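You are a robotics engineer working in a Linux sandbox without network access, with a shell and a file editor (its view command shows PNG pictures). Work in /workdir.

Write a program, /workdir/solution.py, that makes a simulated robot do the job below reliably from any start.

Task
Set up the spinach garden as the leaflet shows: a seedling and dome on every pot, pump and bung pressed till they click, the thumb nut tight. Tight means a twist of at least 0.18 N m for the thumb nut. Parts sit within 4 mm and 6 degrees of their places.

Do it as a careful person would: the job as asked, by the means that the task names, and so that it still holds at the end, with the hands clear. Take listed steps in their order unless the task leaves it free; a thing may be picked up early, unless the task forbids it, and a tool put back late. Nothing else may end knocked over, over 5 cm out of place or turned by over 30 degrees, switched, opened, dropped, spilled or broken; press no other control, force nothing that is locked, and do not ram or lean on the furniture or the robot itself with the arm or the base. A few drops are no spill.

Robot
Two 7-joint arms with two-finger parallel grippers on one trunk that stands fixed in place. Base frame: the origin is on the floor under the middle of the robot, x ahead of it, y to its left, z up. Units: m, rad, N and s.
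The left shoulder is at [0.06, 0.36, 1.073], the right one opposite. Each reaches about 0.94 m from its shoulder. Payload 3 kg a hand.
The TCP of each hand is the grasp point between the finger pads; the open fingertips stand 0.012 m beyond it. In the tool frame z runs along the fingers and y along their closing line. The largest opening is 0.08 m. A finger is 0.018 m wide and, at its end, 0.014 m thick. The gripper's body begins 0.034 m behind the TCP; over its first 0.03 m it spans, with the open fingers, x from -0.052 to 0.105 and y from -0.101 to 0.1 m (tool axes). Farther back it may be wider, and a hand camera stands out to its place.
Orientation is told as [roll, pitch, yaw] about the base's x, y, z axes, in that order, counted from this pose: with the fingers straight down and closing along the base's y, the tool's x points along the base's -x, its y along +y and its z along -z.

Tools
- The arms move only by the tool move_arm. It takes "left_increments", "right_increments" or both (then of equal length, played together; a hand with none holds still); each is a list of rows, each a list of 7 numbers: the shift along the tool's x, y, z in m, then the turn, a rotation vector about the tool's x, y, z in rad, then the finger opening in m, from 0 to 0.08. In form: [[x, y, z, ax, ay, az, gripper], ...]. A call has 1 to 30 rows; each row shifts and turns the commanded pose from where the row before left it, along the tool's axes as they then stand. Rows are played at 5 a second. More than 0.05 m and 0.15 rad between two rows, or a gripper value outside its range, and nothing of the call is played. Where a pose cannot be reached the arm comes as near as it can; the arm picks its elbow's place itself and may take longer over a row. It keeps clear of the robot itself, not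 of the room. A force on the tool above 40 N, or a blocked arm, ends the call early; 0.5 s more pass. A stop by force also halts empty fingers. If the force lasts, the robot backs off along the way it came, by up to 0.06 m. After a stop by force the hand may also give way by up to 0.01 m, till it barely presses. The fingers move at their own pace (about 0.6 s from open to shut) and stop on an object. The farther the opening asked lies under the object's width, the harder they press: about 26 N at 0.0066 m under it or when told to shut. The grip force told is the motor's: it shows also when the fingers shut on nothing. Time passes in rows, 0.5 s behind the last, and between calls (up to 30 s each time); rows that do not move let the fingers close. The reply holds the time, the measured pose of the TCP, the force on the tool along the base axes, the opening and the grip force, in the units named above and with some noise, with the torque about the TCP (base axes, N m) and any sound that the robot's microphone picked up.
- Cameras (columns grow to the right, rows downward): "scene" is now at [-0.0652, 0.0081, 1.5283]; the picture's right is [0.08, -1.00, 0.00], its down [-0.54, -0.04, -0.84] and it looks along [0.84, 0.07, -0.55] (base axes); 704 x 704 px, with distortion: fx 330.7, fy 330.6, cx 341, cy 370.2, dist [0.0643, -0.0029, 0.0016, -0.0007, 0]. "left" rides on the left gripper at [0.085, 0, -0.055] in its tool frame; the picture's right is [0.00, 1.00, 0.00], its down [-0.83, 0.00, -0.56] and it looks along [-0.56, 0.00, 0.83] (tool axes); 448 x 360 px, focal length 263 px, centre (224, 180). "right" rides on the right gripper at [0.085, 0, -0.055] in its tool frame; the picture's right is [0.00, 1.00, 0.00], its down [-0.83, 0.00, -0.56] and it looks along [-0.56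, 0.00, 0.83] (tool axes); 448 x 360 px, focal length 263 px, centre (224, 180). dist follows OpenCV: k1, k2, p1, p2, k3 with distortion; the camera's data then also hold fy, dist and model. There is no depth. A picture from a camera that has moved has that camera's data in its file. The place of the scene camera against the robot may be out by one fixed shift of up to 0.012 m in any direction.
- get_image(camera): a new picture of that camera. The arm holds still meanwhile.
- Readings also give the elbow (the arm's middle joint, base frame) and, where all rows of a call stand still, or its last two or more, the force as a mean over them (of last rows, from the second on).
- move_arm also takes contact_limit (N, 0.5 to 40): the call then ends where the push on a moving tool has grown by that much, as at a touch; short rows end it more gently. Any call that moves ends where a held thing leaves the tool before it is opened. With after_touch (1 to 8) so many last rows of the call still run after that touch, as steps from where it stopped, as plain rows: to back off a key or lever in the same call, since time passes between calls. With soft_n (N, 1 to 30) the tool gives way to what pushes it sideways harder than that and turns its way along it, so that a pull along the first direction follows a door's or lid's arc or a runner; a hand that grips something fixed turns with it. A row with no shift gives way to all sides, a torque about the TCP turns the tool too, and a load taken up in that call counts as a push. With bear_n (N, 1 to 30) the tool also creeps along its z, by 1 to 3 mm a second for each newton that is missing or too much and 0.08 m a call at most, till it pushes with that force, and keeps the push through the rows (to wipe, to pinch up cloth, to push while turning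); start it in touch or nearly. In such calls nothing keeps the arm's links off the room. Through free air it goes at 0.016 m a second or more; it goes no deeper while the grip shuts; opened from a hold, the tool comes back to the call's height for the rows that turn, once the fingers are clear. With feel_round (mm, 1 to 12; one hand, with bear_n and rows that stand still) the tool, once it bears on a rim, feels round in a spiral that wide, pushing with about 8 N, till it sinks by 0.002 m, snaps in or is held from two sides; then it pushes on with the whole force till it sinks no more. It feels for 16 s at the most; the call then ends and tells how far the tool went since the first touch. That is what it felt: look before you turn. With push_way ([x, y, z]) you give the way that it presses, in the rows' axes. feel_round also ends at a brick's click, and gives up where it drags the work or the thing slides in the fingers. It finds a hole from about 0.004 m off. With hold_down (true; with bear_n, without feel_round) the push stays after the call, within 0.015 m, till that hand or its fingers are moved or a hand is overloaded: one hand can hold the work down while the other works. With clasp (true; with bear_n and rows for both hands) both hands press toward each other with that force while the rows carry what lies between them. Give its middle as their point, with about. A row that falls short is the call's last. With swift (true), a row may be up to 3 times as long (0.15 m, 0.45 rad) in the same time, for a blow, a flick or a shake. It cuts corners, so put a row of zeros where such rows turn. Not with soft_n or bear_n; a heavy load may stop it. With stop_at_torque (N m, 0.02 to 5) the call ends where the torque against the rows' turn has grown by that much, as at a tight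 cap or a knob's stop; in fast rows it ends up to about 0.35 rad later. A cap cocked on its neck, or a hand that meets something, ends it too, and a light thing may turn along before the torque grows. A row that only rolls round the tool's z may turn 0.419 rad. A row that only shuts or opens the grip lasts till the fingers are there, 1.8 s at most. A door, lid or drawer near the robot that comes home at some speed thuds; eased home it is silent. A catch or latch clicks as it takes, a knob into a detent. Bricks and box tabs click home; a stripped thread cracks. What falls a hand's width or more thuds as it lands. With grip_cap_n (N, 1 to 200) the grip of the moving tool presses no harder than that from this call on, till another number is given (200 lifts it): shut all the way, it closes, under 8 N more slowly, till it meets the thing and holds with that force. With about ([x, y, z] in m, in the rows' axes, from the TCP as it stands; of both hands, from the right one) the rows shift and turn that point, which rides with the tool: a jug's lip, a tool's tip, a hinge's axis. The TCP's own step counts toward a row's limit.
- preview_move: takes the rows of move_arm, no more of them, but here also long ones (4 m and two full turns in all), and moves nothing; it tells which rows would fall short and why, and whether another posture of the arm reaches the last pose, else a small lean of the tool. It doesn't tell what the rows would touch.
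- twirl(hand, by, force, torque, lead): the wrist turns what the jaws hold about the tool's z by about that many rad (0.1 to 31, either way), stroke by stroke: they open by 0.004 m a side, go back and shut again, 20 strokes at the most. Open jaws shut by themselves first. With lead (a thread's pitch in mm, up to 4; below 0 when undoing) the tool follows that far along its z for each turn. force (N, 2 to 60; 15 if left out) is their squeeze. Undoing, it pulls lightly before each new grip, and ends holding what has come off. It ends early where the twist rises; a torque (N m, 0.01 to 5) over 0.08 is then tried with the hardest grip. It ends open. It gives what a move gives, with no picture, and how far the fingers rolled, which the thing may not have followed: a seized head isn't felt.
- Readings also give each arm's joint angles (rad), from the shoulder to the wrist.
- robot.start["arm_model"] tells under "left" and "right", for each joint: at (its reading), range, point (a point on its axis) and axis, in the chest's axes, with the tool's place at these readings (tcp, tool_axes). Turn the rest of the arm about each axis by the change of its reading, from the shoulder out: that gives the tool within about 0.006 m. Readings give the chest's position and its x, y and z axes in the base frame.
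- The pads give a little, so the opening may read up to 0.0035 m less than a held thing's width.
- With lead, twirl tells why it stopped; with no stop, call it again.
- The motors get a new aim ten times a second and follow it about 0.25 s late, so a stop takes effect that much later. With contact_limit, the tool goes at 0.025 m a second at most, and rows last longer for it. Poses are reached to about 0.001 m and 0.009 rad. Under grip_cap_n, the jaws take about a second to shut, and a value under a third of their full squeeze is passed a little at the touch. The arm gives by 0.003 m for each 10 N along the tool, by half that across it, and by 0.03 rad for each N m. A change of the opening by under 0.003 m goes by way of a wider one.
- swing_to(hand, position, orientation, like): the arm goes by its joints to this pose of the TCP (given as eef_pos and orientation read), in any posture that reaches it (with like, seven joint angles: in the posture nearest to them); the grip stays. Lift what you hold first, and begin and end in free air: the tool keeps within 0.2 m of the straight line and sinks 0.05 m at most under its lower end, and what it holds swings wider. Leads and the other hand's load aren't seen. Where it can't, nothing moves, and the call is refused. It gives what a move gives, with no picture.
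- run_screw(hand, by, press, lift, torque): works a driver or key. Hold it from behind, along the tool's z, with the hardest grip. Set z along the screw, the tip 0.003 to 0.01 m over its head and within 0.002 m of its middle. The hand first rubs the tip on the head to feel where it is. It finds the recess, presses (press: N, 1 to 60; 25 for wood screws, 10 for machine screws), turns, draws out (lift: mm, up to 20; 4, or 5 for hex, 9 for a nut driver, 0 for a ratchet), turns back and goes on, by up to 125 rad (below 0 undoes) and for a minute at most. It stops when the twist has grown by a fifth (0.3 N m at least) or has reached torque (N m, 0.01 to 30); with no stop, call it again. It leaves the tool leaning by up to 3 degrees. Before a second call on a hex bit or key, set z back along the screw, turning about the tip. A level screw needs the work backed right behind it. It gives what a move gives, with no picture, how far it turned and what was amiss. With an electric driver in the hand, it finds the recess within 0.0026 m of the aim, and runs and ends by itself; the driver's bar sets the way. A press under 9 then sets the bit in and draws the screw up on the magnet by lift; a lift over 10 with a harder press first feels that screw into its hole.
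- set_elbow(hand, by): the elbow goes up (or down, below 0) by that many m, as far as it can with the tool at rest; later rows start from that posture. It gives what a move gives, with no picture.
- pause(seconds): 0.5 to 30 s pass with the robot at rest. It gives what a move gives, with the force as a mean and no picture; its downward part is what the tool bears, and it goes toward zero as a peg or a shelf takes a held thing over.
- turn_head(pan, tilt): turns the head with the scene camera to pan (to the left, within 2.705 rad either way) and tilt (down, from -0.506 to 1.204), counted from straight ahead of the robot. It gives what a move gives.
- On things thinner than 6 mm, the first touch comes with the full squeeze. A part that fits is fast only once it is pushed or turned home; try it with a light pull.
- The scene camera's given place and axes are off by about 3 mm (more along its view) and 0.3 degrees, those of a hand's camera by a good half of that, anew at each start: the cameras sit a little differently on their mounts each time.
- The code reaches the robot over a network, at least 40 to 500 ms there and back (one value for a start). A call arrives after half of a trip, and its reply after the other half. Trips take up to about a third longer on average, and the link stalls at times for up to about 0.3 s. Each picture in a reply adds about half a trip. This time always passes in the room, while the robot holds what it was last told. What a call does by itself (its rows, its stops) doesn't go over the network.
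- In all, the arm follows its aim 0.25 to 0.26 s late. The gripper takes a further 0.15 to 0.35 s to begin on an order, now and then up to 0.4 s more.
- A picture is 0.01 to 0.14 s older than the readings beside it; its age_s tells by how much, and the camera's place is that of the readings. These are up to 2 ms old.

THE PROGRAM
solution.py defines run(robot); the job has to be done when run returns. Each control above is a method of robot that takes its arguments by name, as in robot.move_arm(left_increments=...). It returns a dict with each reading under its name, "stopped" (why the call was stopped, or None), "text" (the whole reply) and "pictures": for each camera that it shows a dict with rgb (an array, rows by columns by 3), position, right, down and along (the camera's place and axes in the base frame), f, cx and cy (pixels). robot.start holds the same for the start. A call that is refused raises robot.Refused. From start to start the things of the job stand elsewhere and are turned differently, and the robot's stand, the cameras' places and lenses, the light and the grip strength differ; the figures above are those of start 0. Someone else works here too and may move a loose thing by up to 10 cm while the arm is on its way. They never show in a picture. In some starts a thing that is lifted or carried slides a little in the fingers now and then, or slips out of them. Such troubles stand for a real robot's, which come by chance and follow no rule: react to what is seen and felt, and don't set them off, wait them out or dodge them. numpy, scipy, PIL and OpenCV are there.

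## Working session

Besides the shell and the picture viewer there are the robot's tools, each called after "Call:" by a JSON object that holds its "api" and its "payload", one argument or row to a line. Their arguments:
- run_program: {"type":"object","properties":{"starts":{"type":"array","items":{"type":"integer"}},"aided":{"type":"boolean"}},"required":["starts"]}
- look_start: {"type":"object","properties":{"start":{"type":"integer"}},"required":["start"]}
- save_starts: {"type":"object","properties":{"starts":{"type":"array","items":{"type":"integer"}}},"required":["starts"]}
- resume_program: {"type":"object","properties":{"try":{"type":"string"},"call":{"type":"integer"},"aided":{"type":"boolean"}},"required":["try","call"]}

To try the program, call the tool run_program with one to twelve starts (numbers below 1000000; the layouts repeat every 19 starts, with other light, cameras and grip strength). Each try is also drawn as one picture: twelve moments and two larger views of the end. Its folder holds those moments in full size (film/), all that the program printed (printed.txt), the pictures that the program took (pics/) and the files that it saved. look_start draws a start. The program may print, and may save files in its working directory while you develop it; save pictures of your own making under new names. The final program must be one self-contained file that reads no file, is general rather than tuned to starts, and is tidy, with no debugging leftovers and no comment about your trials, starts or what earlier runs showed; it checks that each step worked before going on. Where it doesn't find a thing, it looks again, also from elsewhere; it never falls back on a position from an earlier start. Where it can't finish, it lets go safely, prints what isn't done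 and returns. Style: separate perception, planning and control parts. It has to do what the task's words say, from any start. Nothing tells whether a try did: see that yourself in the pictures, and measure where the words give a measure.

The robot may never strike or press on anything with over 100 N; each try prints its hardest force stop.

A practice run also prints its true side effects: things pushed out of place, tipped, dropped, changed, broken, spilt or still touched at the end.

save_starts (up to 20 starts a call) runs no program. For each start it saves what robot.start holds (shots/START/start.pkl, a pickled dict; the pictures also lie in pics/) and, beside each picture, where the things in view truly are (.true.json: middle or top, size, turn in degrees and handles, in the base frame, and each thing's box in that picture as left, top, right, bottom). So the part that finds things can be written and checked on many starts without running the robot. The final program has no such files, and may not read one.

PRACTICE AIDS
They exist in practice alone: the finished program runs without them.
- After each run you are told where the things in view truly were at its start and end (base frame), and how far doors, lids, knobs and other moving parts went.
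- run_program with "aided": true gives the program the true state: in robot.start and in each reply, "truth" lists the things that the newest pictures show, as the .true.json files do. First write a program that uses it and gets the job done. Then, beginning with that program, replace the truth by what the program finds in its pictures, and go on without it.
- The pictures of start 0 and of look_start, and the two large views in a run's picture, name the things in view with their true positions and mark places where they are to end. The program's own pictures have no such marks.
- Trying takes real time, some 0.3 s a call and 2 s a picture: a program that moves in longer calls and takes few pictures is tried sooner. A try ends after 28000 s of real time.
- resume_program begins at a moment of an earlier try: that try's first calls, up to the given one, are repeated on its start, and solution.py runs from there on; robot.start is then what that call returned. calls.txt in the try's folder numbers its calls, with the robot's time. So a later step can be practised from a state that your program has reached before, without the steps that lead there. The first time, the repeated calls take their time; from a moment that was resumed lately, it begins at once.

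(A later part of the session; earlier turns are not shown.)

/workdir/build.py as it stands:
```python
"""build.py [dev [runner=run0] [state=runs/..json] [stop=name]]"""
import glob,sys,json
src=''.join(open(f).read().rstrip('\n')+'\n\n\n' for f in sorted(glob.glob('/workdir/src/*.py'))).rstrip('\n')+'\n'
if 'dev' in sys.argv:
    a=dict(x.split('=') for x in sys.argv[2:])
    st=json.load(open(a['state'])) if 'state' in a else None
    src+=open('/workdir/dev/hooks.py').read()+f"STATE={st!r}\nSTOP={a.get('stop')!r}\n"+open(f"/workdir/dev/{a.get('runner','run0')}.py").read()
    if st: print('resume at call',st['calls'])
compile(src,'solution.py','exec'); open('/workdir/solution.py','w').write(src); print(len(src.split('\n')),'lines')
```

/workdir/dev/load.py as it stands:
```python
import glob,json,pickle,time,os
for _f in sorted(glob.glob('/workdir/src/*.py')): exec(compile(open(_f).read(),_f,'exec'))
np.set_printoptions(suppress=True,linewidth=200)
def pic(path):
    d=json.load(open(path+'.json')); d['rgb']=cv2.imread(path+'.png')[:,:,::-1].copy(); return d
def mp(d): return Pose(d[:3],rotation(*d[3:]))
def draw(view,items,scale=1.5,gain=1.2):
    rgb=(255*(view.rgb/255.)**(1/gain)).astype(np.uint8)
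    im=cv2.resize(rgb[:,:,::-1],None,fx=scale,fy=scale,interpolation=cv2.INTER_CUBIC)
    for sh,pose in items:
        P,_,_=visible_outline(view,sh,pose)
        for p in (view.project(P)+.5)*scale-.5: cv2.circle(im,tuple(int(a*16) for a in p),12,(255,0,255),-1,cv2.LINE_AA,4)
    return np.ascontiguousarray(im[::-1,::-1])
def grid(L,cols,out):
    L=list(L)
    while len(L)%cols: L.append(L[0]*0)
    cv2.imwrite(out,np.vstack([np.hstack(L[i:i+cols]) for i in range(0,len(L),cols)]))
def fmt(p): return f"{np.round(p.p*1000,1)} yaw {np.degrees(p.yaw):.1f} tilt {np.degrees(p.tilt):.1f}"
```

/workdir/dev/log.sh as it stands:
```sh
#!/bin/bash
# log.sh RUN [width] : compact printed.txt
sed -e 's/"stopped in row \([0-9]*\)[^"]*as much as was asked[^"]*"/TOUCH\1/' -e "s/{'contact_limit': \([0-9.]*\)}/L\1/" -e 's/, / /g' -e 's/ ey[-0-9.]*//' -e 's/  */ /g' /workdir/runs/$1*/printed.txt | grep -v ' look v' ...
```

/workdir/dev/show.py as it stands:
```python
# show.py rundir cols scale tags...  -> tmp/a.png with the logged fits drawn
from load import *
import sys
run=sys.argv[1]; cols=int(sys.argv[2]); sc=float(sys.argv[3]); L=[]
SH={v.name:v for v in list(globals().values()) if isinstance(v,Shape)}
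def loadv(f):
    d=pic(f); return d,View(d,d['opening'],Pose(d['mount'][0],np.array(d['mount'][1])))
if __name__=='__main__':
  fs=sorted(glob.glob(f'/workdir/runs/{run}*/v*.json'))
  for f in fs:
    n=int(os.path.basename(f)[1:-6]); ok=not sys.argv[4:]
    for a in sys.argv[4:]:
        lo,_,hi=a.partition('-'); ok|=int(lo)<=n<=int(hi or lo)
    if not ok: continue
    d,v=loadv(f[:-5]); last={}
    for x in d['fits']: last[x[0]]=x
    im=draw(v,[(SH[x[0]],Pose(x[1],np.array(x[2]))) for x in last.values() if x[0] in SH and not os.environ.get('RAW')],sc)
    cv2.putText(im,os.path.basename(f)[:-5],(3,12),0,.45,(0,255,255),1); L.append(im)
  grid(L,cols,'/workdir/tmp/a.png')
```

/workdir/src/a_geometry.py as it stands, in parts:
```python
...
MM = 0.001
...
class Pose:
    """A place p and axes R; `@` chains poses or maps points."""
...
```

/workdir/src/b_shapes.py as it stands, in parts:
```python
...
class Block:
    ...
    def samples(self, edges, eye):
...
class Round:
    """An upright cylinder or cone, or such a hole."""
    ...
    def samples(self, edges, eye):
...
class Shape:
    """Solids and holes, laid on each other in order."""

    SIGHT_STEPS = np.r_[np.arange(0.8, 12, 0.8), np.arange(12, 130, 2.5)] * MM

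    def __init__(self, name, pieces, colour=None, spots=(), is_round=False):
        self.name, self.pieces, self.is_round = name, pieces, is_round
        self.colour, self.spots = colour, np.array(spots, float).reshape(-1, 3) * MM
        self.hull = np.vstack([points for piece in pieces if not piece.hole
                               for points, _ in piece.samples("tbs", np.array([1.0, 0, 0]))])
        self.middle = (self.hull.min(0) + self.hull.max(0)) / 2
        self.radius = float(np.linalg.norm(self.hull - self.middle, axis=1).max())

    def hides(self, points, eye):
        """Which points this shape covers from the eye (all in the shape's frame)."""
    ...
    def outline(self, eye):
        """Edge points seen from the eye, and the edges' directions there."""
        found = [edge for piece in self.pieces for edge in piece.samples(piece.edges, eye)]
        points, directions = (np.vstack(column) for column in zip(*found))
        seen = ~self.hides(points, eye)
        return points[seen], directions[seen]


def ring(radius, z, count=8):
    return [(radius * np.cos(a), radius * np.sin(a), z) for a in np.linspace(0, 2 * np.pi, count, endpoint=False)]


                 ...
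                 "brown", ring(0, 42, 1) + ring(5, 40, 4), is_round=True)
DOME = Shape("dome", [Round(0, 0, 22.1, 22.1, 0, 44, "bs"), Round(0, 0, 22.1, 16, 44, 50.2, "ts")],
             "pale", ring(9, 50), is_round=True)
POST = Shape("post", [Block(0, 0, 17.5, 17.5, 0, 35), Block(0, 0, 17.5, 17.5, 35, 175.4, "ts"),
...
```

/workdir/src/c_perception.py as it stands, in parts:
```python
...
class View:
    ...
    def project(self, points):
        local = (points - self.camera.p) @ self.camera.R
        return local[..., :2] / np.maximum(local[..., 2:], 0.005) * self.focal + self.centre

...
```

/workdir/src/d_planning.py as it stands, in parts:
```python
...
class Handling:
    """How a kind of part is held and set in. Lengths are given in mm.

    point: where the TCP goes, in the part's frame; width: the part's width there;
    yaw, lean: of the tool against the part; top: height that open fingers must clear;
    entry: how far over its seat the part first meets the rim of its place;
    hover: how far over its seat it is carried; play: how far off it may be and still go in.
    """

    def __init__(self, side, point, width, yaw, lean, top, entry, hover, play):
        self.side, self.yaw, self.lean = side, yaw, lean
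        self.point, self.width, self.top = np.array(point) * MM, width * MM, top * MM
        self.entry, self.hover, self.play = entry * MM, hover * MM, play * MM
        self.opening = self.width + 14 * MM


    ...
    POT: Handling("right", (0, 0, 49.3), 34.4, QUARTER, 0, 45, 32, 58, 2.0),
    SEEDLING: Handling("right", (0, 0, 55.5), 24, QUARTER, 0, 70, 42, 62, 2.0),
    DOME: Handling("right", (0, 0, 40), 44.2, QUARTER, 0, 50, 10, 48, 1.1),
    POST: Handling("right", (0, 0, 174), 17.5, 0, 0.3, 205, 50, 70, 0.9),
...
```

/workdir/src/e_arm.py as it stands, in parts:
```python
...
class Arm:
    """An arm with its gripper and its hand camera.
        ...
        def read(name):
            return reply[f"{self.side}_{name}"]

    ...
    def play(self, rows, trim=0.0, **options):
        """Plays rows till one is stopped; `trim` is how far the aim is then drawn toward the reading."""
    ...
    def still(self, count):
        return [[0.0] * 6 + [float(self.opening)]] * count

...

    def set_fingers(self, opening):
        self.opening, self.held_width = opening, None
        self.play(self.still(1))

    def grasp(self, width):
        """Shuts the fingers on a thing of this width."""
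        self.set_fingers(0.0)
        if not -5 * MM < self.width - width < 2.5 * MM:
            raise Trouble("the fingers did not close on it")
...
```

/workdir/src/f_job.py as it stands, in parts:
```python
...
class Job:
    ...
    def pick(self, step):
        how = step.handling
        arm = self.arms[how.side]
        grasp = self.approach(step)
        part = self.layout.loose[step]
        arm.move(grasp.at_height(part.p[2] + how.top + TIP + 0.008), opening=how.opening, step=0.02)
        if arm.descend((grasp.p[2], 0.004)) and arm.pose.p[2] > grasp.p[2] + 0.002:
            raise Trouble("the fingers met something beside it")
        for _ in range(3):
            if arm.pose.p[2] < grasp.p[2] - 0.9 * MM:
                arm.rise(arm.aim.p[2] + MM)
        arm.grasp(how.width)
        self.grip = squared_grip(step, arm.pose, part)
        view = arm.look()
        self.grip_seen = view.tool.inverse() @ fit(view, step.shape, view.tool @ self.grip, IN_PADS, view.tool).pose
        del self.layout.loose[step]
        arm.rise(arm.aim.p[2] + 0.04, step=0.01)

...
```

```bash
cd /workdir; cat > dev/ed.py <<'E'
def sub(f,a,b):
    f='/workdir/src/'+f; s=open(f).read(); assert s.count(a)==1,(f,s.count(a),a); open(f,'w').write(s.replace(a,b))
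def between(f,a,b,new):
    f='/workdir/src/'+f; s=open(f).read(); i=s.index(a); j=s.index(b,i) if b else len(s); open(f,'w').write(s[:i]+new+s[j:])
E
cd dev; python3 - <<'E'
from ed import *
f='b_shapes.py'
sub(f,'''    """Solids and holes, laid on each other in order."""''','''    """Solids and holes, laid on each other in order; the edges of `inner` pieces show through its walls."""''')
sub(f,'''spots=(), is_round=False):
        self.name, self.pieces, self.is_round = name, pieces, is_round''','''spots=(), is_round=False, inner=()):
        self.name, self.pieces, self.is_round, self.inner = name, pieces, is_round, inner''')
sub(f,'''        seen = ~self.hides(points, eye)
        return points[seen], directions[seen]''','''        seen = ~self.hides(points, eye)
        found = [(points[seen], directions[seen])] + [edge for piece in self.inner for edge in piece.samples(piece.edges, eye)]
        return [np.vstack(column) for column in zip(*found)]''')
sub(f,'''[Round(0, 0, 22.1, 22.1, 0, 44, "bs"), Round(0, 0, 22.1, 16, 44, 50.2, "ts")],
             "pale", ring(9, 50), is_round=True)''','''[Round(0, 0, 22.2, 21.8, 0, 44, "bs"), Round(0, 0, 21.8, 16.1, 44, 50, "ts")],
             "pale", ring(9, 50), is_round=True, inner=[Round(0, 0, 19.1, 19.1, 0, 44, "b")])''')
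f='d_planning.py'
sub(f,'''how far off it may be and still go in.
    """''','''how far off it may be and still go in;
    squeeze: the most that the fingers may press on it, in N.
    """''')
sub(f,"hover, play):\n        self.side, self.yaw, self.lean = side, yaw, lean","hover, play, squeeze=200):\n        self.side, self.yaw, self.lean, self.squeeze = side, yaw, lean, squeeze")
sub(f,"50, 10, 48, 1.1)","50, 10, 48, 1.2, squeeze=10)")
sub(f,"70, 42, 62, 2.0)","70, 42, 62, 2.0, squeeze=12)")
f='e_arm.py'
sub(f,'''    def set_fingers(self, opening):
        self.opening, self.held_width = opening, None
        self.play(self.still(1))

    def grasp(self, width):
        """Shuts the fingers on a thing of this width."""
        self.set_fingers(0.0)
        if not -5 * MM < self.width - width < 2.5 * MM:''','''    def set_fingers(self, opening, squeeze=200):
        self.opening, self.held_width = opening, None
        self.play(self.still(1), grip_cap_n=squeeze)

    def grasp(self, width, squeeze=200):
        """Shuts the fingers on a thing of this width."""
        self.set_fingers(0.0, squeeze)
        if not -5 * MM < self.width - width < 2.5 * MM:''')
sub('f_job.py',"arm.grasp(how.width)","arm.grasp(how.width, how.squeeze)")
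E
cd ..; python3 build.py dev state=runs/020_start1/state_dome3.json
```

```text
resume at call 243
1281 lines
```

Call:
{"api": "resume_program", "payload": {
  "try": "020_start1",
  "call": 243,
  "aided": true
}}

```text
start 1: the program ran to its end; ended at 794 s after 148 calls; force stops 0; side effects: none; picture: runs/023_start1/film.png
truly, at the start (base frame, m): garden tank middle [0.828, 0.06, 0.778], turned -83.0 degrees; planting deck middle [0.673, 0.374, 0.77], turned -96.0 degrees; net pot middle [0.6, -0.19, 0.77], turned -84.0 degrees; spinach seedling middle [0.667, -0.182, 0.781], turned -84.0 degrees; seedling dome middle [0.734, -0.175, 0.773], turned -84.0 degrees; net pot middle [0.608, -0.257, 0.77], turned -84.0 degrees; spinach seedling middle [0.674, -0.25, 0.781], turned -84.0 degrees; seedling dome middle [0.742, -0.242, 0.773], turned -84.0 degrees; net pot middle [0.615, -0.325, 0.77], turned -84.0 degrees; spinach seedling middle [0.682, -0.317, 0.781], turned -84.0 degrees; seedling dome middle [0.749, -0.31, 0.773], turned -84.0 degrees; net pot middle [0.623, -0.393, 0.77], turned -84.0 degrees; spinach seedling middle [0.69, -0.385, 0.781], turned -84.0 degrees; seedling dome middle [0.757, -0.377, 0.773], turned -84.0 degrees; level stick middle [0.802, -0.167, 0.781], turned -84.0 degrees; lamp post middle [0.88, -0.261, 0.85], turned -84.0 degrees
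truly, at the end (base frame, m): garden tank middle [0.657, 0.008, 0.778], turned -89.0 degrees; planting deck middle [0.642, 0.008, 0.82], turned -90.0 degrees; net pot middle [0.663, -0.076, 0.804], turned -89.0 degrees; spinach seedling middle [0.664, -0.076, 0.819], turned -90.0 degrees; seedling dome middle [0.663, -0.076, 0.842], turned -89.0 degrees; net pot middle [0.661, -0.021, 0.804], turned -106.0 degrees; spinach seedling middle [0.662, -0.021, 0.819], turned -90.0 degrees; seedling dome middle [0.661, -0.021, 0.842], turned -89.0 degrees; net pot middle [0.663, 0.037, 0.804], turned -89.0 degrees; spinach seedling middle [0.664, 0.036, 0.819], turned -90.0 degrees; seedling dome middle [0.663, 0.037, 0.842], turned -89.0 degrees; net pot middle [0.663, 0.093, 0.804], turned -89.0 degrees; spinach seedling middle [0.664, 0.092, 0.819], turned -90.0 degrees; seedling dome middle [0.663, 0.093, 0.842], turned -89.0 degrees; level stick middle [0.604, 0.083, 0.797], turned -93.0 degrees; lamp post middle [0.728, 0.008, 0.868], turned -89.0 degrees
 -0.02] w29.2/34.9 ey-0.20 ['stopped in row 3 (right hand): the torque grew by the amount asked; the commanded pose is now the measured one']
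  #374 t768.2 r 4  p[728.2, 8.3, 979.6] o[-0.002, 0.0, 1.496] F[0.46, -0.38, 0.31] M[0.03, 0.0, 0.07] w29.2/34.4 ey-0.20 
  #375 t769.8 r 4  p[728.4, 8.0, 979.5] o[-0.002, -0.002, 1.421] F[0.56, -0.76, 0.11] M[0.03, 0.01, 0.13] w29.2/34.6 ey-0.20 
  #376 t771.4 r 4  p[728.6, 8.3, 979.5] o[0.0, 0.003, 1.339] F[0.38, -2.18, 0.33] M[0.05, 0.04, 0.15] w29.2/35.7 ey-0.19 
  #377 t773.0 r 4  p[727.9, 8.5, 979.5] o[-0.004, 0.004, 1.262] F[1.99, -2.18, 0.04] M[-0.06, -0.08, 0.26] w29.2/35.1 ey-0.19 
  #378 t774.6 r 4  p[728.2, 8.1, 979.5] o[-0.002, 0.002, 1.178] F[1.21, -1.51, -0.03] M[0.04, 0.07, 0.24] w29.2/35.3 ey-0.19 
  #379 t776.3 r 4  p[728.5, 7.9, 979.5] o[0.0, 0.002, 1.106] F[0.74, -1.7, 0.41] M[0.03, 0.05, 0.27] w29.2/35.2 ey-0.19 
  #380 t777.9 r 4  p[728.4, 8.3, 979.5] o[-0.002, 0.0, 1.026] F[2.41, -0.69, 0.28] M[-0.02, -0.12, 0.28] w29.2/34.6 ey-0.19 
  #381 t779.6 r 4  p[728.4, 8.2, 979.5] o[-0.004, -0.002, 0.944] F[2.49, 0.19, -0.08] M[0.02, -0.07, 0.24] w28.7/35.1 ey-0.19 
  #382 t781.2 r 4  p[728.7, 8.0, 979.5] o[-0.002, 0.0, 0.862] F[0.93, 0.14, -0.11] M[0.01, -0.02, 0.15] w28.1/34.9 ey-0.19 
  #383 t782.8 r 4  p[728.5, 8.3, 979.5] o[-0.003, -0.002, 0.784] F[1.53, -1.33, 0.18] M[-0.02, -0.05, 0.37] w28.1/35.0 ey-0.19 
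  #384 t784.1 r 2  p[728.4, 8.3, 979.5] o[-0.003, -0.002, 0.782] F[2.47, -0.54, -0.02] M[0.0, -0.1, 0.26] w28.1/35.2 ey-0.19 
  #385 t785.7 r 4  p[727.9, 8.9, 979.9] o[-0.007, -0.002, 0.817] F[-0.37, -0.21, -0.05] M[-0.03, -0.04, 0.07] w28.1/35.2 ey-0.19 
  #386 look v386r tool-reading [ 0.09 -0.2  -0.37] [-0.3  0.4  0.5]
    fit lamp: [660.6  11.2 940.3] y-2.0 t1.1 d[1.  3.2 0.6] m0.77 v0.44
  #387 t787.8 r 4  p[728.0, 8.9, 979.9] o[-0.007, -0.002, 0.85] F[-0.34, -0.05, 0.04] M[0.05, 0.01, 0.01] w28.1/34.8 ey-0.19 
  #388 t789.3 r 1 {'grip_cap_n': 200} p[728.0, 8.9, 979.9] o[-0.007, -0.002, 0.859] F[0.07, -0.14, 0.08] M[0.02, 0.0, 0.02] w42.6/0.0 ey-0.19 
  #389 t790.5 r 2  p[728.8, 8.3, 1018.4] o[-0.007, -0.002, 0.857] F[-0.8, 0.3, -0.1] M[-0.04, 0.03, 0.0] w42.6/0.1 ey-0.20 
  #390 look v390r tool-reading [-0.14  0.05 -0.2 ] [-0.2 -0.7  1.6]
    fit thumb nut: [725.8   7.8 959.4] y0.7 t0.0 d[-1.1 -1.4  0. ] m0.63 v1.00
seen thumb nut [-1.1 -1.4  0. ] 0.0 0.63
  #391 t794.0 r 11  p[670.8, -261.8, 1030.1] o[0.0, 0.0, 1.57] F[0.02, -0.38, -0.07] M[0.0, -0.04, 0.03] w80.0/0.1 ey-0.31 
ALL DONE
```

```bash
cd /workdir; dev/log.sh 023 140 | head -150
```

```text
== dome 3 (after call 243)
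 #244 t470.7 r 15 p[739.8 -244.2 831.4] o[0.002 -0.007 1.68] F[0.29 0.11 -0.63] M[0.01 0.0 0.03] w57.9/0.0 
 fit dome: [ 741.7 -242.2 748. ] y6.5 t0.0 d[-0.6 0.2 0. ] m0.96 v1.00
 #246 t472.2 r 1 p[740.4 -242.9 817.5] o[0.002 -0.007 1.68] F[0.1 -0.3 0.2] M[-0.04 0.0 -0.01] w57.9/0.1 
 #247 t474.6 r 8 L3.0 p[740.2 -242.7 788.3] o[0.002 -0.007 1.68] F[0.2 0.1 0.6] M[0.0 -0.02 0.03] w57.9/0.0 
 #248 t476.9 r 1 {'grip_cap_n': 10} p[740.3 -243.0 788.6] o[0.002 -0.004 1.681] F[0.06 0.17 0.05] M[0.02 0.03 -0.01] w42.3/6.7 
 fit dome: [ 740.2 -242.5 748.1] y6.5 t0.0 d[0. 0. 0.1] m0.87 v0.87
 #250 t479.2 r 5 p[739.0 -242.9 827.4] o[0.002 -0.004 1.681] F[0.1 0.6 0.2] M[-0.03 0.0 -0.01] w42.3/6.7 
 #251 t482.7 r 13 p[661.6 -22.0 905.9] o[-0.003 -0.004 1.578] F[-0.07 0.34 -0.15] M[0.01 0.04 0.0] w42.3/6.8 
 held 0.1s dome: [661.6 -21.4 865.2] y0.6 t0.0 d[-0. 0. -0.] m0.88 v0.87
 slide dome 3 [[-0.0 0.0 0.0] [-0.1 -0.0 0.0]] [-0.1 0.1 0. ]
 fit tank with its deck: [642.1 7.3 740. ] y0.6 t0.0 d[-0.1 -0. -0. ] m0.99 v0.35
 search r7 0.3s tank with its deck: [642.1 7.3 740. ] y0.6 t0.0 d[-0.1 -0. -0. ] m0.99 v0.35
 fit pot: [661.2 -20.3 781.8] y0.6 t0.0 d[-1.1 0.1 0. ] m0.77 v0.77
 #253 t484.9 r 2 p[660.0 -22.6 879.3] o[-0.003 -0.004 1.578] F[1.0 -0.2 -0.5] M[0.0 0.0 0.02] w42.3/6.8 
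 #254 t489.1 r 21 L3.0 p[660.6 -21.8 857.5] o[-0.001 -0.004 1.578] F[0.1 -0.6 -0.4] M[0.02 0.02 0.0] w42.3/6.9 [TOUCH17]
gap dome 3 0.0 [-0.6 -0.9]
 #255 t490.5 r 1 {'grip_cap_n': 200} p[660.6 -21.8 857.7] o[-0.003 -0.004 1.578] F[0.22 -0.12 0.01] M[0.03 -0.04 -0.02] w58.4/0.0 
 #256 t491.9 r 3 p[660.1 -22.1 907.6] o[-0.001 -0.004 1.578] F[-0.4 0.1 -0.2] M[-0.02 -0.01 0.0] w58.4/0.0 
 fit dome: [660.9 -21.3 816.9] y0.6 t0.0 d[-0.3 -1. 0. ] m0.94 v0.89
seen dome 3 [-0.3 -1. 0. ] 0.0 0.94
== dome 4 (after call 257)
 #258 t495.6 r 12 p[732.3 -175.4 830.0] o[0.0 0.005 1.684] F[-0.1 0.28 -0.51] M[-0.01 0.0 -0.01] w58.4/0.0 
 fit dome: [ 734.1 -174.6 748. ] y6.5 t0.0 d[-0.5 0.2 0. ] m0.96 v1.00
 #260 t497.2 r 1 p[731.8 -174.5 818.2] o[0.0 0.005 1.684] F[-1.0 0.3 -0.3] M[-0.03 0.0 0.03] w58.4/0.0 
 #261 t499.6 r 8 L3.0 p[734.1 -174.2 788.2] o[0.002 0.005 1.684] F[0.3 -0.4 0.1] M[0.04 -0.02 -0.01] w58.4/0.0 
 #262 t502.0 r 1 {'grip_cap_n': 10} p[734.0 -174.3 788.2] o[0.0 0.005 1.684] F[0.07 -0.02 0.0] M[-0.03 -0.04 0.01] w42.5/6.7 
 fit dome: [ 733.8 -174.6 747.8] y6.5 t0.0 d[-0. 0.3 0.4] m0.81 v0.87
 #264 t504.3 r 5 p[732.8 -174.0 827.9] o[0.002 0.005 1.684] F[-0.1 -0.6 1.3] M[-0.04 0.01 -0.02] w42.5/6.9 
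 #265 t507.2 r 10 p[662.5 -77.6 906.6] o[-0.003 0.003 1.585] F[-0.12 0.25 -0.05] M[-0.01 -0.02 -0.02] w42.5/7.0 
 held 0.1s dome: [662.4 -77.4 866.4] y0.8 t0.0 d[-0. -0.1 0. ] m0.87 v0.87
 slide dome 4 [[0.1 0.0 -0.0] [0.1 0.0 -0.0]] [ 0. -0. 0.]
 fit tank with its deck: [642. 7.7 740. ] y0.6 t0.0 d[-0. 0.4 -0. ] m0.96 v0.41
 search r7 0.3s tank with its deck: [642. 7.7 740. ] y0.6 t0.0 d[-0. 0.4 -0. ] m0.96 v0.41
 fit pot: [662.8 -75.4 781.8] y0.6 t0.0 d[-0.1 0.6 0. ] m0.75 v0.76
 #267 t509.5 r 2 p[662.6 -75.9 879.2] o[-0.003 0.003 1.585] F[0.0 0.5 0.9] M[-0.04 0.01 -0.03] w42.5/6.5 
 #268 t514.1 r 22 L3.0 p[662.7 -74.7 856.9] o[-0.003 0.003 1.585] F[-0.7 0.1 0.2] M[0.0 0.03 0.0] w42.5/6.8 [TOUCH19]
gap dome 4 -0.2 [0. 0.5]
 #269 t515.5 r 1 {'grip_cap_n': 200} p[662.7 -75.7 856.9] o[-0.003 0.003 1.585] F[0.1 0.14 0.01] M[0.0 -0.01 -0.01] w58.2/0.0 
 #270 t516.9 r 3 p[662.5 -75.7 907.3] o[-0.003 0.002 1.583] F[-0.4 0.5 -0.3] M[-0.01 -0.01 0.02] w58.2/0.1 
 fit dome: [662.8 -76. 816.9] y0.6 t0.0 d[ 0. -0.6 0. ] m0.96 v0.89
seen dome 4 [ 0. -0.6 0. ] 0.0 0.96
== post (after call 271)
 #272 t521.4 r 16 p[878.5 -261.2 987.1] o[-0.002 -0.299 0.113] F[0.28 -0.04 0.32] M[-0.04 0.0 0.03] w31.1/0.1 
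 fit post: [ 880.2 -260.7 748. ] y6.6 t0.0 d[-0.2 0.2 0. ] m0.92 v1.00
 #274 t522.9 r 1 p[878.8 -262.1 975.2] o[-0.002 -0.299 0.113] F[0.8 -0.4 -0.2] M[-0.01 -0.05 0.0] w31.1/0.0 
 #275 t526.3 r 13 L3.0 p[880.3 -261.1 921.5] o[-0.002 -0.297 0.113] F[-0.6 0.7 0.0] M[-0.01 -0.01 0.0] w31.1/0.2 
 #276 t527.9 r 1 {'grip_cap_n': 200} p[880.3 -261.1 921.5] o[-0.002 -0.298 0.113] F[0.28 0.17 -0.03] M[-0.03 0.04 -0.04] w17.7/35.3 
 fit post: [ 880. -260.7 748.7] y7.0 t0.7 d[-0.4 0.9 0.6] m0.92 v0.64
 #278 t530.2 r 5 p[880.0 -261.7 961.5] o[0.0 -0.3 0.113] F[0.0 -0.1 -0.4] M[0.0 0.01 -0.05] w17.7/35.3 
 #279 t533.7 r 13 p[726.9 10.9 1009.1] o[0.004 -0.298 0.009] F[-0.35 0.66 -1.15] M[0.01 0.03 -0.01] w17.7/35.0 
 held 0.2s post: [728. 12.4 836.2] y1.1 t1.1 d[1.1 0.1 0.2] m0.95 v0.64
 slide post [[-1.1 0.1 0.2] [-0.1 -0.0 -0.2]] [-0. -0.3 -0. ]
 fit tank with its deck: [642.6 7.8 740. ] y0.6 t0.0 d[ 0.6 0.1 -0. ] m0.94 v0.25
 search r7 0.3s tank with its deck: [642.6 7.9 740. ] y0.6 t0.0 d[ 0.6 0.1 -0. ] m0.94 v0.25
 #281 t535.7 r 1 p[728.6 9.8 1000.8] o[0.004 -0.298 0.009] F[0.4 0.2 -0.5] M[-0.04 0.01 -0.03] w17.7/34.7 
 #282 t542.2 r 30 L3.0 p[730.3 8.1 939.9] o[0.004 -0.298 0.009] F[0.5 0.5 -0.3] M[-0.03 0.02 -0.01] w17.7/34.7 [TOUCH29]
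gap post 0.5 [1.7 0.2]
 #283 t543.6 r 1 {'grip_cap_n': 200} p[730.3 8.1 939.9] o[0.004 -0.298 0.009] F[-0.15 -0.01 -0.24] M[-0.01 -0.02 0.01] w31.7/0.0 
 #284 t545.3 r 4 p[730.6 8.9 1012.8] o[0.002 -0.297 0.009] F[0.2 0.0 0.4] M[0.0 0.01 0.03] w31.7/0.1 
 fit post: [730.1 9.1 766. ] y0.1 t0.0 d[0.5 0.4 0. ] m0.91 v0.97
seen post [0.5 0.4 0. ] 0.0 0.91
 #286 t549.8 r 16 p[673.3 -263.0 1031.1] o[-0.005 -0.002 1.571] F[0.01 -0.3 0.03] M[0.02 0.04 -0.03] w80.1/0.1 
== lamp (after call 286)
 #287 t553.6 l 15 p[870.0 353.3 825.6] o[0.0 -0.174 -0.106] F[0.18 0.1 -0.09] M[0.02 0.02 0.0] w80.0/0.0 
 fit lamp: [824.8 357. 748. ] y-6.3 t0.0 d[ 0.2 -0.6 0. ] m0.97 v0.64
 #289 t555.4 l 2 p[871.0 353.1 785.5] o[0.0 -0.172 -0.106] F[-0.1 -0.1 -0.4] M[0.0 -0.02 -0.03] w45.9/0.0 
 #290 t557.5 l 6 L3.0 p[871.1 351.9 763.8] o[0.0 -0.172 -0.106] F[0.7 0.4 0.6] M[0.0 -0.04 0.03] w45.9/0.1 
 #291 t559.4 l 1 {'grip_cap_n': 200} p[871.3 351.8 764.1] o[0.0 -0.174 -0.106] F[-0.14 0.1 0.19] M[0.03 0.05 0.06] w31.7/34.4 
 fit lamp: [824.9 357.2 748.6] y-6.3 t0.0 d[0.3 0.2 0. ] m0.86 v0.37
 #293 t561.7 l 5 p[871.2 351.2 804.0] o[0.0 -0.174 -0.106] F[0.6 0.1 -1.7] M[0.0 -0.07 0.02] w31.7/35.0 
 #294 t566.3 l 18 p[706.6 9.1 1002.5] o[-0.003 -0.177 0.012] F[-0.2 -0.3 -1.23] M[-0.02 -0.06 0.05] w31.7/35.1 
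 held 0.2s lamp: [660.2 8.7 986.2] y0.8 t0.0 d[ 0.1 -0.1 -0.2] m0.79 v0.37
 slide lamp [[-0.1 -0.1 0.2] [-0.1 -0.1 0.2]] [-0.9 -0.1 -0.1]
 fit tank with its deck: [642.1 7.7 740. ] y0.7 t0.0 d[-0.6 -0.1 -0. ] m0.85 v0.54
 search r7 0.1s tank with its deck: [642.1 7.7 740. ] y0.7 t0.0 d[-0.6 -0.1 -0. ] m0.85 v0.54
 #297 t568.6 l 1 p[706.8 8.4 986.1] o[-0.003 -0.177 0.01] F[0.8 0.4 -0.9] M[-0.01 -0.02 0.03] w31.7/34.4 
 #298 t571.8 l 24 L3.0 p[708.4 8.3 974.4] o[-0.002 -0.177 0.01] F[0.3 0.2 0.3] M[0.03 -0.08 0.0] w31.7/34.7 [TOUCH12]
gap lamp 16.9 [ 0.6 -0.1]
 #299 t572.8 l 1 p[708.6 8.3 985.7] o[-0.002 -0.175 0.01] F[0.1 -0.3 -1.6] M[0.0 -0.03 -0.01] w31.7/35.2 
 held 0.2s lamp: [662.3 8.4 969.5] y0.8 t0.0 d[ 0.2 0. -0.3] m0.82 v0.36
 slide lamp [[-0.1 0.0 0.3] [-0.1 0.0 0.2]] [-0.9 -0.2 -0.2]
 #301 t574.5 l 1 p[708.6 8.3 985.7] o[-0.002 -0.177 0.01] F[-0.5 0.4 -0.8] M[0.03 -0.03 0.0] w31.7/35.1 
 #302 t579.7 l 23 L3.0 p[707.6 8.5 957.2] o[-0.002 -0.177 0.01] F[0.3 0.4 0.4] M[0.0 -0.1 -0.01] w31.7/35.0 [TOUCH22]
gap lamp -0.3 [-0.2 0.1]
 #303 t581.1 l 1 {'grip_cap_n': 200} p[707.6 8.6 957.2] o[-0.002 -0.177 0.012] F[0.27 -0.01 0.11] M[0.0 -0.01 -0.02] w45.7/0.0 
 #304 t582.5 l 3 p[706.9 8.6 1001.0] o[-0.002 -0.177 0.01] F[-0.1 -0.9 -0.3] M[-0.02 0.0 0.0] w45.7/0.0 
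 fit lamp: [660.4 8.1 935.4] y1.4 t4.9 d[ 0.8 0.2 -4.3] m0.89 v0.60
seen lamp [-0.7 0.2 -6. ] 4.9 0.89
 #306 t586.6 l 14 p[624.0 375.2 989.5] o[0.005 -0.004 -0.005] F[0.03 -0.1 -0.45] M[0.0 0.04 0.02] w80.0/0.1 
== thumb nut (after call 306)
 #307 t592.2 r 20 p[819.0 -302.2 826.2] o[0.0 -0.003 0.117] F[0.05 -0.44 -0.53] M[0.0 0.02 0.01] w42.9/0.1 
 fit thumb nut: [ 816.9 -302.3 748. ] y6.5 t0.0 d[-0.6 0. 0. ] m0.69 v1.00
 search r7 0.1s thumb nut: [ 816.9 -302.2 748. ] y6.5 t0.0 d[-0.6 0.1 0. ] m0.69 v1.00
 #309 t594.5 r 3 p[819.1 -302.2 784.6] o[0.0 -0.003 0.117] F[0.5 -0.1 0.1] M[-0.02 -0.02 0.0] w42.9/0.1 
 #310 t596.3 r 5 L3.0 p[819.3 -302.9 766.3] o[0.0 -0.003 0.117] F[-0.3 -0.2 -0.3] M[0.03 0.05 0.01] w42.9/0.2 
 #311 t598.2 r 1 {'grip_cap_n': 200} p[819.3 -302.8 766.3] o[0.002 -0.003 0.117] F[-0.13 -0.03 -0.03] M[0.0 0.01 0.02] w29.3/35.1 
 fit thumb nut: [ 815.9 -303.2 749.9] y6.5 t1.0 d[-1. -0.2 1.9] m0.62 v0.60
 #313 t600.4 r 5 p[817.9 -302.8 806.0] o[0.0 -0.003 0.117] F[0.2 1.3 0.1] M[0.0 0.04 0.02] w29.3/34.9 
 #314 t604.9 r 18 p[733.2 9.2 1025.0] o[0.003 -0.009 0.017] F[-0.06 0.57 -0.08] M[0.05 0.0 -0.02] w29.3/35.4 
 held 0.1s thumb nut: [ 731.8 9.3 1007. ] y0.8 t0.9 d[ 2.1 0.2 -1.4] m0.63 v0.62
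 slide thumb nut [[-2.2 0.1 1.4] [-1.6 0.1 1.4]] [-0.1 -2. -0. ]
 fit lamp: [659.1 8.4 936.1] y0.6 t4.4 d[-0.4 0.5 -3.6] m0.84 v0.67
 #316 t606.7 r 2 p[727.9 9.9 1003.6] o[0.002 0.025 0.017] F[-0.3 0.4 0.5] M[0.02 0.01 0.0] w29.3/34.6 
 #317 t610.4 r 22 L3.0 p[728.7 8.4 982.6] o[0.002 0.023 0.017] F[-0.5 -0.2 0.4] M[0.01 -0.04 0.01] w29.3/34.6 [TOUCH14]
gap thumb nut 3.5 [ 1.1 -0.6]
 #318 t614.3 r 15 {'stop_at_torque': 0.1} p[728.6 8.9 982.9] o[-0.024 -0.008 -1.799] F[0.54 -1.22 -1.02] M[-0.17 -0.13 0.0] w29.3/35.2 
 #319 t616.0 r 1 {'grip_cap_n': 200} p[728.9 8.9 984.1] o[-0.024 -0.009 -1.808] F[-0.1 -0.13 -0.41] M[-0.01 0.02 0.01] w43.3/0.0 
 #320 t619.2 r 12 p[728.6 8.4 984.3] o[0.028 -0.007 1.801] F[-0.06 0.18 0.09] M[0.02 0.02 -0.01] w43.3/0.0 
 #321 t620.6 r 3 p[728.3 7.7 980.5] o[0.002 -0.002 1.801] F[-0.24 0.04 0.07] M[0.0 -0.02 0.03] w43.3/0.0 
 #322 t622.5 r 1 {'grip_cap_n': 200} p[728.3 7.7 980.8] o[0.002 -0.003 1.793] F[-0.12 -0.2 0.17] M[0.0 0.01 0.0] w29.0/35.0 
 #323 t628.6 r 26 {'stop_at_torque': 0.1} p[728.6 8.6 980.4] o[0.01 0.0 -1.796] F[1.03 0.13 0.13] M[-0.03 -0.25 0.04] w29.0/34.6 
 #324 t630.0 r 1 {'grip_cap_n': 200} p[728.7 8.5 980.4] o[0.002 -0.002 -1.796] F[0.11 0.16 -0.05] M[0.04 -0.02 0.0] w42.9/0.0 
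 #325 t633.1 r 11 p[728.8 8.3 980.4] o[-0.004 -0.002 1.798] F[-0.16 -0.19 0.09] M[-0.01 0.01 -0.02] w42.9/0.1 
 #326 t634.5 r 3 p[728.8 8.3 980.4] o[-0.002 -0.002 1.796] F[-0.03 -0.29 0.06] M[0.04 0.01 0.0] w42.9/0.1 
 #327 t636.4 r 1 {'grip_cap_n': 200} p[728.7 8.4 980.4] o[-0.004 -0.002 1.796] F[-0.33 0.13 0.24] M[-0.02 -0.01 -0.01] w29.0/34.5 
 #328 t642.5 r 26 {'stop_at_torque': 0.1} p[729.0 8.4 979.9] o[0.005 -0.002 -1.797] F[-0.58 0.36 -0.06] M[0.0 -0.01 -0.01] w28.9/35.0 
 #329 t643.9 r 1 {'grip_cap_n': 200} p[729.0 8.3 980.8] o[0.005 -0.002 -1.797] F[-0.14 0.38 -0.07] M[-0.01 0.02 -0.03] w42.7/0.0 
 #330 t647.0 r 11 p[728.3 8.6 980.7] o[-0.003 -0.002 1.8] F[0.16 0.27 -0.1] M[0.0 -0.03 -0.01] w42.7/0.0 
 #331 t648.4 r 3 p[728.3 8.7 980.6] o[-0.003 -0.002 1.798] F[0.45 -0.16 0.11] M[0.01 -0.03 0.02] w42.7/0.1 
 #332 t650.3 r 1 {'grip_cap_n': 200} p[728.1 9.3 980.3] o[-0.003 -0.002 1.798] F[-0.12 -0.13 -0.1] M[-0.05 -0.02 0.01] w28.5/35.4 
 #333 t656.3 r 26 {'stop_at_torque': 0.1} p[728.9 8.3 979.9] o[0.005 0.0 -1.803] F[0.64 -0.22 0.09] M[-0.08 -0.16 0.03] w28.5/35.1 
 #334 t657.7 r 1 {'grip_cap_n': 200} p[728.0 8.2 979.9] o[0.004 0.0 -1.803] F[0.22 -0.07 0.11] M[-0.01 0.02 -0.01] w42.6/0.0 
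 #335 t661.0 r 12 p[728.5 8.6 979.1] o[0.0 0.0 1.805] F[0.21 0.14 -0.06] M[-0.02 0.02 0.01] w42.6/0.0 
 #336 t662.4 r 3 p[728.5 8.6 979.1] o[0.0 0.0 1.796] F[0.16 -0.06 0.05] M[0.0 0.03 -0.01] w42.6/0.1 
 #337 t664.3 r 1 {'grip_cap_n': 200} p[728.4 8.6 979.1] o[-0.002 0.0 1.796] F[-0.02 0.01 -0.17] M[0.05 -0.04 -0.03] w28.5/34.9 
 #338 t671.1 r 26 {'stop_at_torque': 0.1} p[728.5 9.1 979.5] o[0.007 0.0 -1.799] F[1.04 0.12 0.05] M[-0.04 -0.17 0.04] w28.5/35.1 
 #339 t673.3 r 1 {'grip_cap_n': 200} p[728.2 8.7 979.8] o[0.003 -0.002 -1.8] F[0.33 -0.1 -0.54] M[-0.01 0.03 -0.01] w42.5/0.0 
 #340 t676.3 r 11 p[728.2 9.3 979.9] o[0.0 0.002 1.806] F[0.48 0.42 0.31] M[-0.01 0.01 0.0] w42.5/0.0 
 #341 t677.7 r 3 p[728.2 9.3 979.7] o[0.0 0.002 1.796] F[0.3 0.03 0.0] M[0.03 0.01 -0.04] w42.5/0.1 
 #342 t679.6 r 1 {'grip_cap_n': 200} p[728.1 9.2 979.8] o[0.0 0.002 1.796] F[-0.12 0.08 0.1] M[0.02 0.01 0.04] w29.1/34.8 
 #343 t685.6 r 26 {'stop_at_torque': 0.1} p[729.0 8.9 979.3] o[0.007 0.0 -1.793] F[0.84 -0.16 -0.02] M[-0.03 -0.13 0.01] w29.1/34.7 
 #344 t686.9 r 1 {'grip_cap_n': 200} p[727.9 8.8 979.0] o[0.007 0.0 -1.793] F[0.56 -0.27 0.09] M[0.0 -0.02 0.0] w43.2/0.1 
 #345 t689.9 r 11 p[728.0 8.2 979.2] o[-0.002 0.002 1.798] F[0.07 0.24 -0.22] M[0.01 0.0 -0.02] w43.2/0.1 
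 #346 t691.3 r 3 p[728.0 8.3 979.3] o[-0.002 0.002 1.796] F[-0.09 -0.05 0.08] M[0.0 -0.02 -0.01] w43.2/0.1 
 #347 t693.2 r 1 {'grip_cap_n': 200} p[727.9 8.3 979.2] o[-0.002 0.002 1.801] F[-0.01 -0.13 0.04] M[0.03 -0.01 -0.03] w29.1/35.1 
 #348 t699.4 r 27 {'stop_at_torque': 0.1} p[729.1 8.6 978.4] o[0.005 0.002 -1.798] F[0.21 0.21 -0.12] M[-0.02 -0.15 0.04] w29.1/34.5 
 #349 t700.6 r 1 {'grip_cap_n': 200} p[727.9 8.7 978.6] o[0.005 0.0 -1.798] F[0.23 -0.02 -0.04] M[-0.03 0.0 0.0] w43.3/0.0 
 #350 t703.7 r 11 p[727.6 8.7 979.1] o[-0.002 0.002 1.801] F[0.07 -0.25 -0.01] M[-0.01 -0.04 0.0] w43.3/0.0 
 #351 t705.1 r 3 p[728.8 8.8 978.7] o[-0.002 0.002 1.799] F[-0.2 0.33 0.23] M[0.0 0.02 0.01] w43.3/0.1 
 #352 t706.5 r 1 {'grip_cap_n': 200} p[728.7 8.8 978.9] o[-0.002 0.002 1.799] F[-0.22 -0.06 0.14] M[0.04 -0.01 -0.02] w28.9/34.7 
 #353 t713.3 r 26 {'stop_at_torque': 0.1} p[728.9 9.3 978.5] o[0.005 0.0 -1.791] F[0.99 0.05 0.05] M[-0.01 -0.16 0.03] w28.9/35.1 
 #354 t715.8 r 1 {'grip_cap_n': 200} p[728.9 9.2 979.1] o[-0.002 -0.002 -1.79] F[0.08 -0.07 -0.38] M[0.01 0.0 0.0] w42.8/0.1 
 #355 t718.8 r 11 p[727.9 8.6 979.6] o[0.0 0.0 1.796] F[0.07 -0.08 -0.13] M[0.03 -0.03 0.04] w42.8/0.1 
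 #356 t720.2 r 3 p[727.9 8.6 979.6] o[0.0 0.0 1.805] F[0.13 -0.3 0.16] M[0.01 0.01 -0.02] w42.8/0.0 
 #357 t722.2 r 1 {'grip_cap_n': 200} p[727.9 8.7 979.6] o[-0.002 0.0 1.805] F[-0.39 -0.02 0.05] M[-0.04 0.0 0.0] w28.5/34.9 
 #358 t728.4 r 27 {'stop_at_torque': 0.1} p[728.4 8.7 979.1] o[0.009 0.004 -1.803] F[1.9 -0.23 -0.28] M[-0.01 -0.34 0.03] w28.5/35.3 
 #359 t729.8 r 1 {'grip_cap_n': 200} p[727.5 8.9 979.3] o[0.0 0.002 -1.803] F[0.83 -0.13 -0.78] M[0.02 0.0 0.01] w42.4/0.1 
 #360 t733.0 r 12 p[728.3 8.8 979.3] o[-0.004 0.002 1.799] F[-0.07 0.25 -0.01] M[-0.01 -0.02 0.0] w42.4/0.1 
 #361 t734.5 r 3 p[728.3 8.8 979.3] o[-0.004 0.002 1.799] F[-0.16 -0.04 0.34] M[-0.01 0.0 0.03] w42.4/0.0 
```

View /workdir/runs/023_start1/film.png

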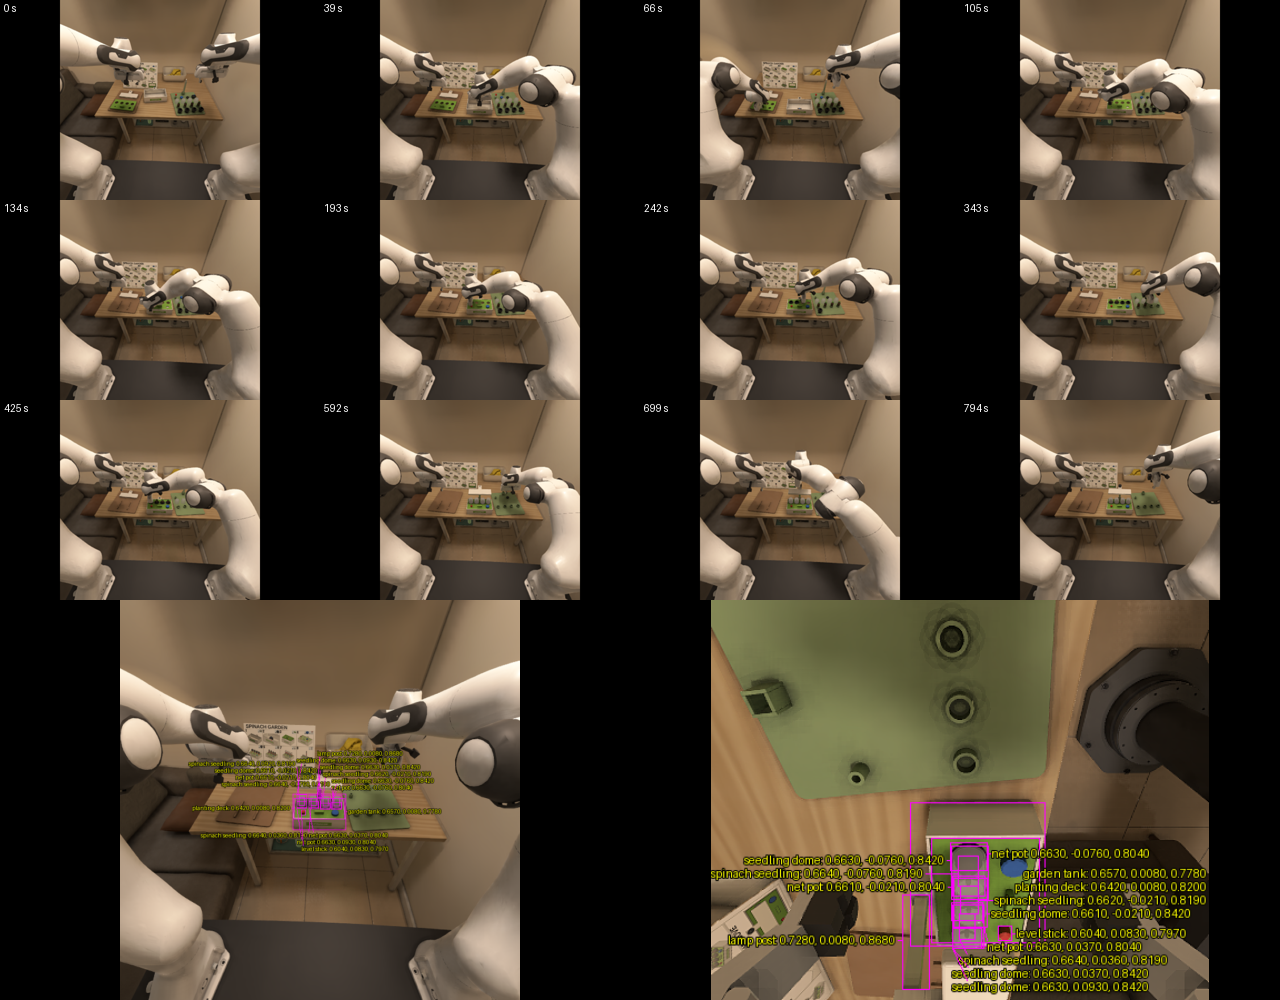

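```bash
cd /workdir
cd dev; cat > zoom.py <<'E'
# zoom.py run name size scale calls... : crops round the last fit of a shape
from load import *
import sys
a=sys.argv[1:]; sys.argv=['x',a[0],'1','1']
from show import loadv,SH
L=[]; R=int(a[2]); sc=float(a[3])
for n in a[4:]:
    f=glob.glob(f'/workdir/runs/{a[0]}*/v{int(n):03d}?.json')[0]; d,v=loadv(f[:-5])
    x=[x for x in d['fits'] if x[0]==a[1]][-1]; p=Pose(x[1],np.array(x[2])); sh=SH[a[1]]
    c=v.size-1-v.project(p@sh.middle)
    for it in ([],[(sh,p)]):
        im=draw(v,it,sc,1.8); L.append(cv2.getRectSubPix(im,(int(2*R*sc),)*2,tuple(map(float,c*sc))))
n=len(L)//2; grid(L[0::2]+L[1::2],n,'/workdir/tmp/a.png')
E
python3 zoom.py 023 "thumb nut" 60 3.5 308 312 315 390; ../dev/log.sh 023 140 | sed -n '151,166p'
```

```text
 #362 t735.9 r 1 {'grip_cap_n': 200} p[728.1 9.0 979.2] o[-0.004 0.004 1.799] F[-0.49 -0.14 0.09] M[-0.01 0.0 0.0] w28.6/34.5 
 #363 t742.6 r 26 {'stop_at_torque': 0.1} p[728.4 8.8 979.1] o[0.007 0.0 -1.791] F[0.92 -0.32 0.05] M[-0.08 -0.25 0.03] w28.6/34.7 
 #364 t744.8 r 1 {'grip_cap_n': 200} p[728.5 8.9 980.0] o[-0.002 -0.003 -1.79] F[0.12 0.1 -0.52] M[0.02 0.02 0.0] w42.6/0.1 
 #365 t747.8 r 11 p[728.4 8.9 979.4] o[-0.005 -0.004 1.793] F[0.09 0.09 -0.32] M[0.01 0.0 0.01] w42.6/0.0 
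 #366 t749.2 r 3 p[728.4 9.0 979.5] o[-0.005 -0.004 1.799] F[-0.18 0.11 0.24] M[-0.02 0.02 -0.02] w42.6/0.0 
 #367 t751.1 r 1 {'grip_cap_n': 200} p[728.2 9.1 980.4] o[-0.005 -0.004 1.799] F[-0.09 -0.07 0.27] M[0.0 0.0 0.03] w28.7/35.1 
 #368 t757.6 r 26 {'stop_at_torque': 0.1} p[728.5 9.3 979.9] o[0.005 0.0 -1.793] F[1.52 -0.14 2.28] M[-0.03 -0.19 0.03] w28.7/35.0 
 #369 t759.0 r 1 {'grip_cap_n': 200} p[728.0 9.1 978.7] o[0.005 -0.002 -1.791] F[0.43 -0.12 1.04] M[0.02 -0.01 0.0] w42.6/0.1 
 #370 t762.0 r 11 p[728.3 8.0 979.6] o[-0.003 0.002 1.798] F[-0.06 -0.1 0.03] M[0.01 0.0 -0.01] w42.6/0.1 
 #371 t763.4 r 3 p[728.3 8.4 979.5] o[-0.004 0.002 1.804] F[-0.37 0.11 -0.07] M[-0.03 0.0 0.02] w42.6/0.0 
 #372 t765.1 r 1 {'grip_cap_n': 200} p[728.3 8.4 979.6] o[-0.004 0.002 1.804] F[-0.06 -0.23 -0.13] M[-0.01 -0.02 0.0] w29.2/34.6 
 #373 t766.5 r 27 {'stop_at_torque': 0.1} p[728.3 8.4 979.6] o[-0.002 0.0 1.576] F[-0.2 -0.8 -0.2] M[0.0 0.03 -0.02] w29.2/34.9 ['stopped in
 #374 t768.2 r 4 p[728.2 8.3 979.6] o[-0.002 0.0 1.496] F[0.46 -0.38 0.31] M[0.03 0.0 0.07] w29.2/34.4 
 #375 t769.8 r 4 p[728.4 8.0 979.5] o[-0.002 -0.002 1.421] F[0.56 -0.76 0.11] M[0.03 0.01 0.13] w29.2/34.6 
 #376 t771.4 r 4 p[728.6 8.3 979.5] o[0.0 0.003 1.339] F[0.38 -2.18 0.33] M[0.05 0.04 0.15] w29.2/35.7 
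 #377 t773.0 r 4 p[727.9 8.5 979.5] o[-0.004 0.004 1.262] F[1.99 -2.18 0.04] M[-0.06 -0.08 0.26] w29.2/35.1 
```

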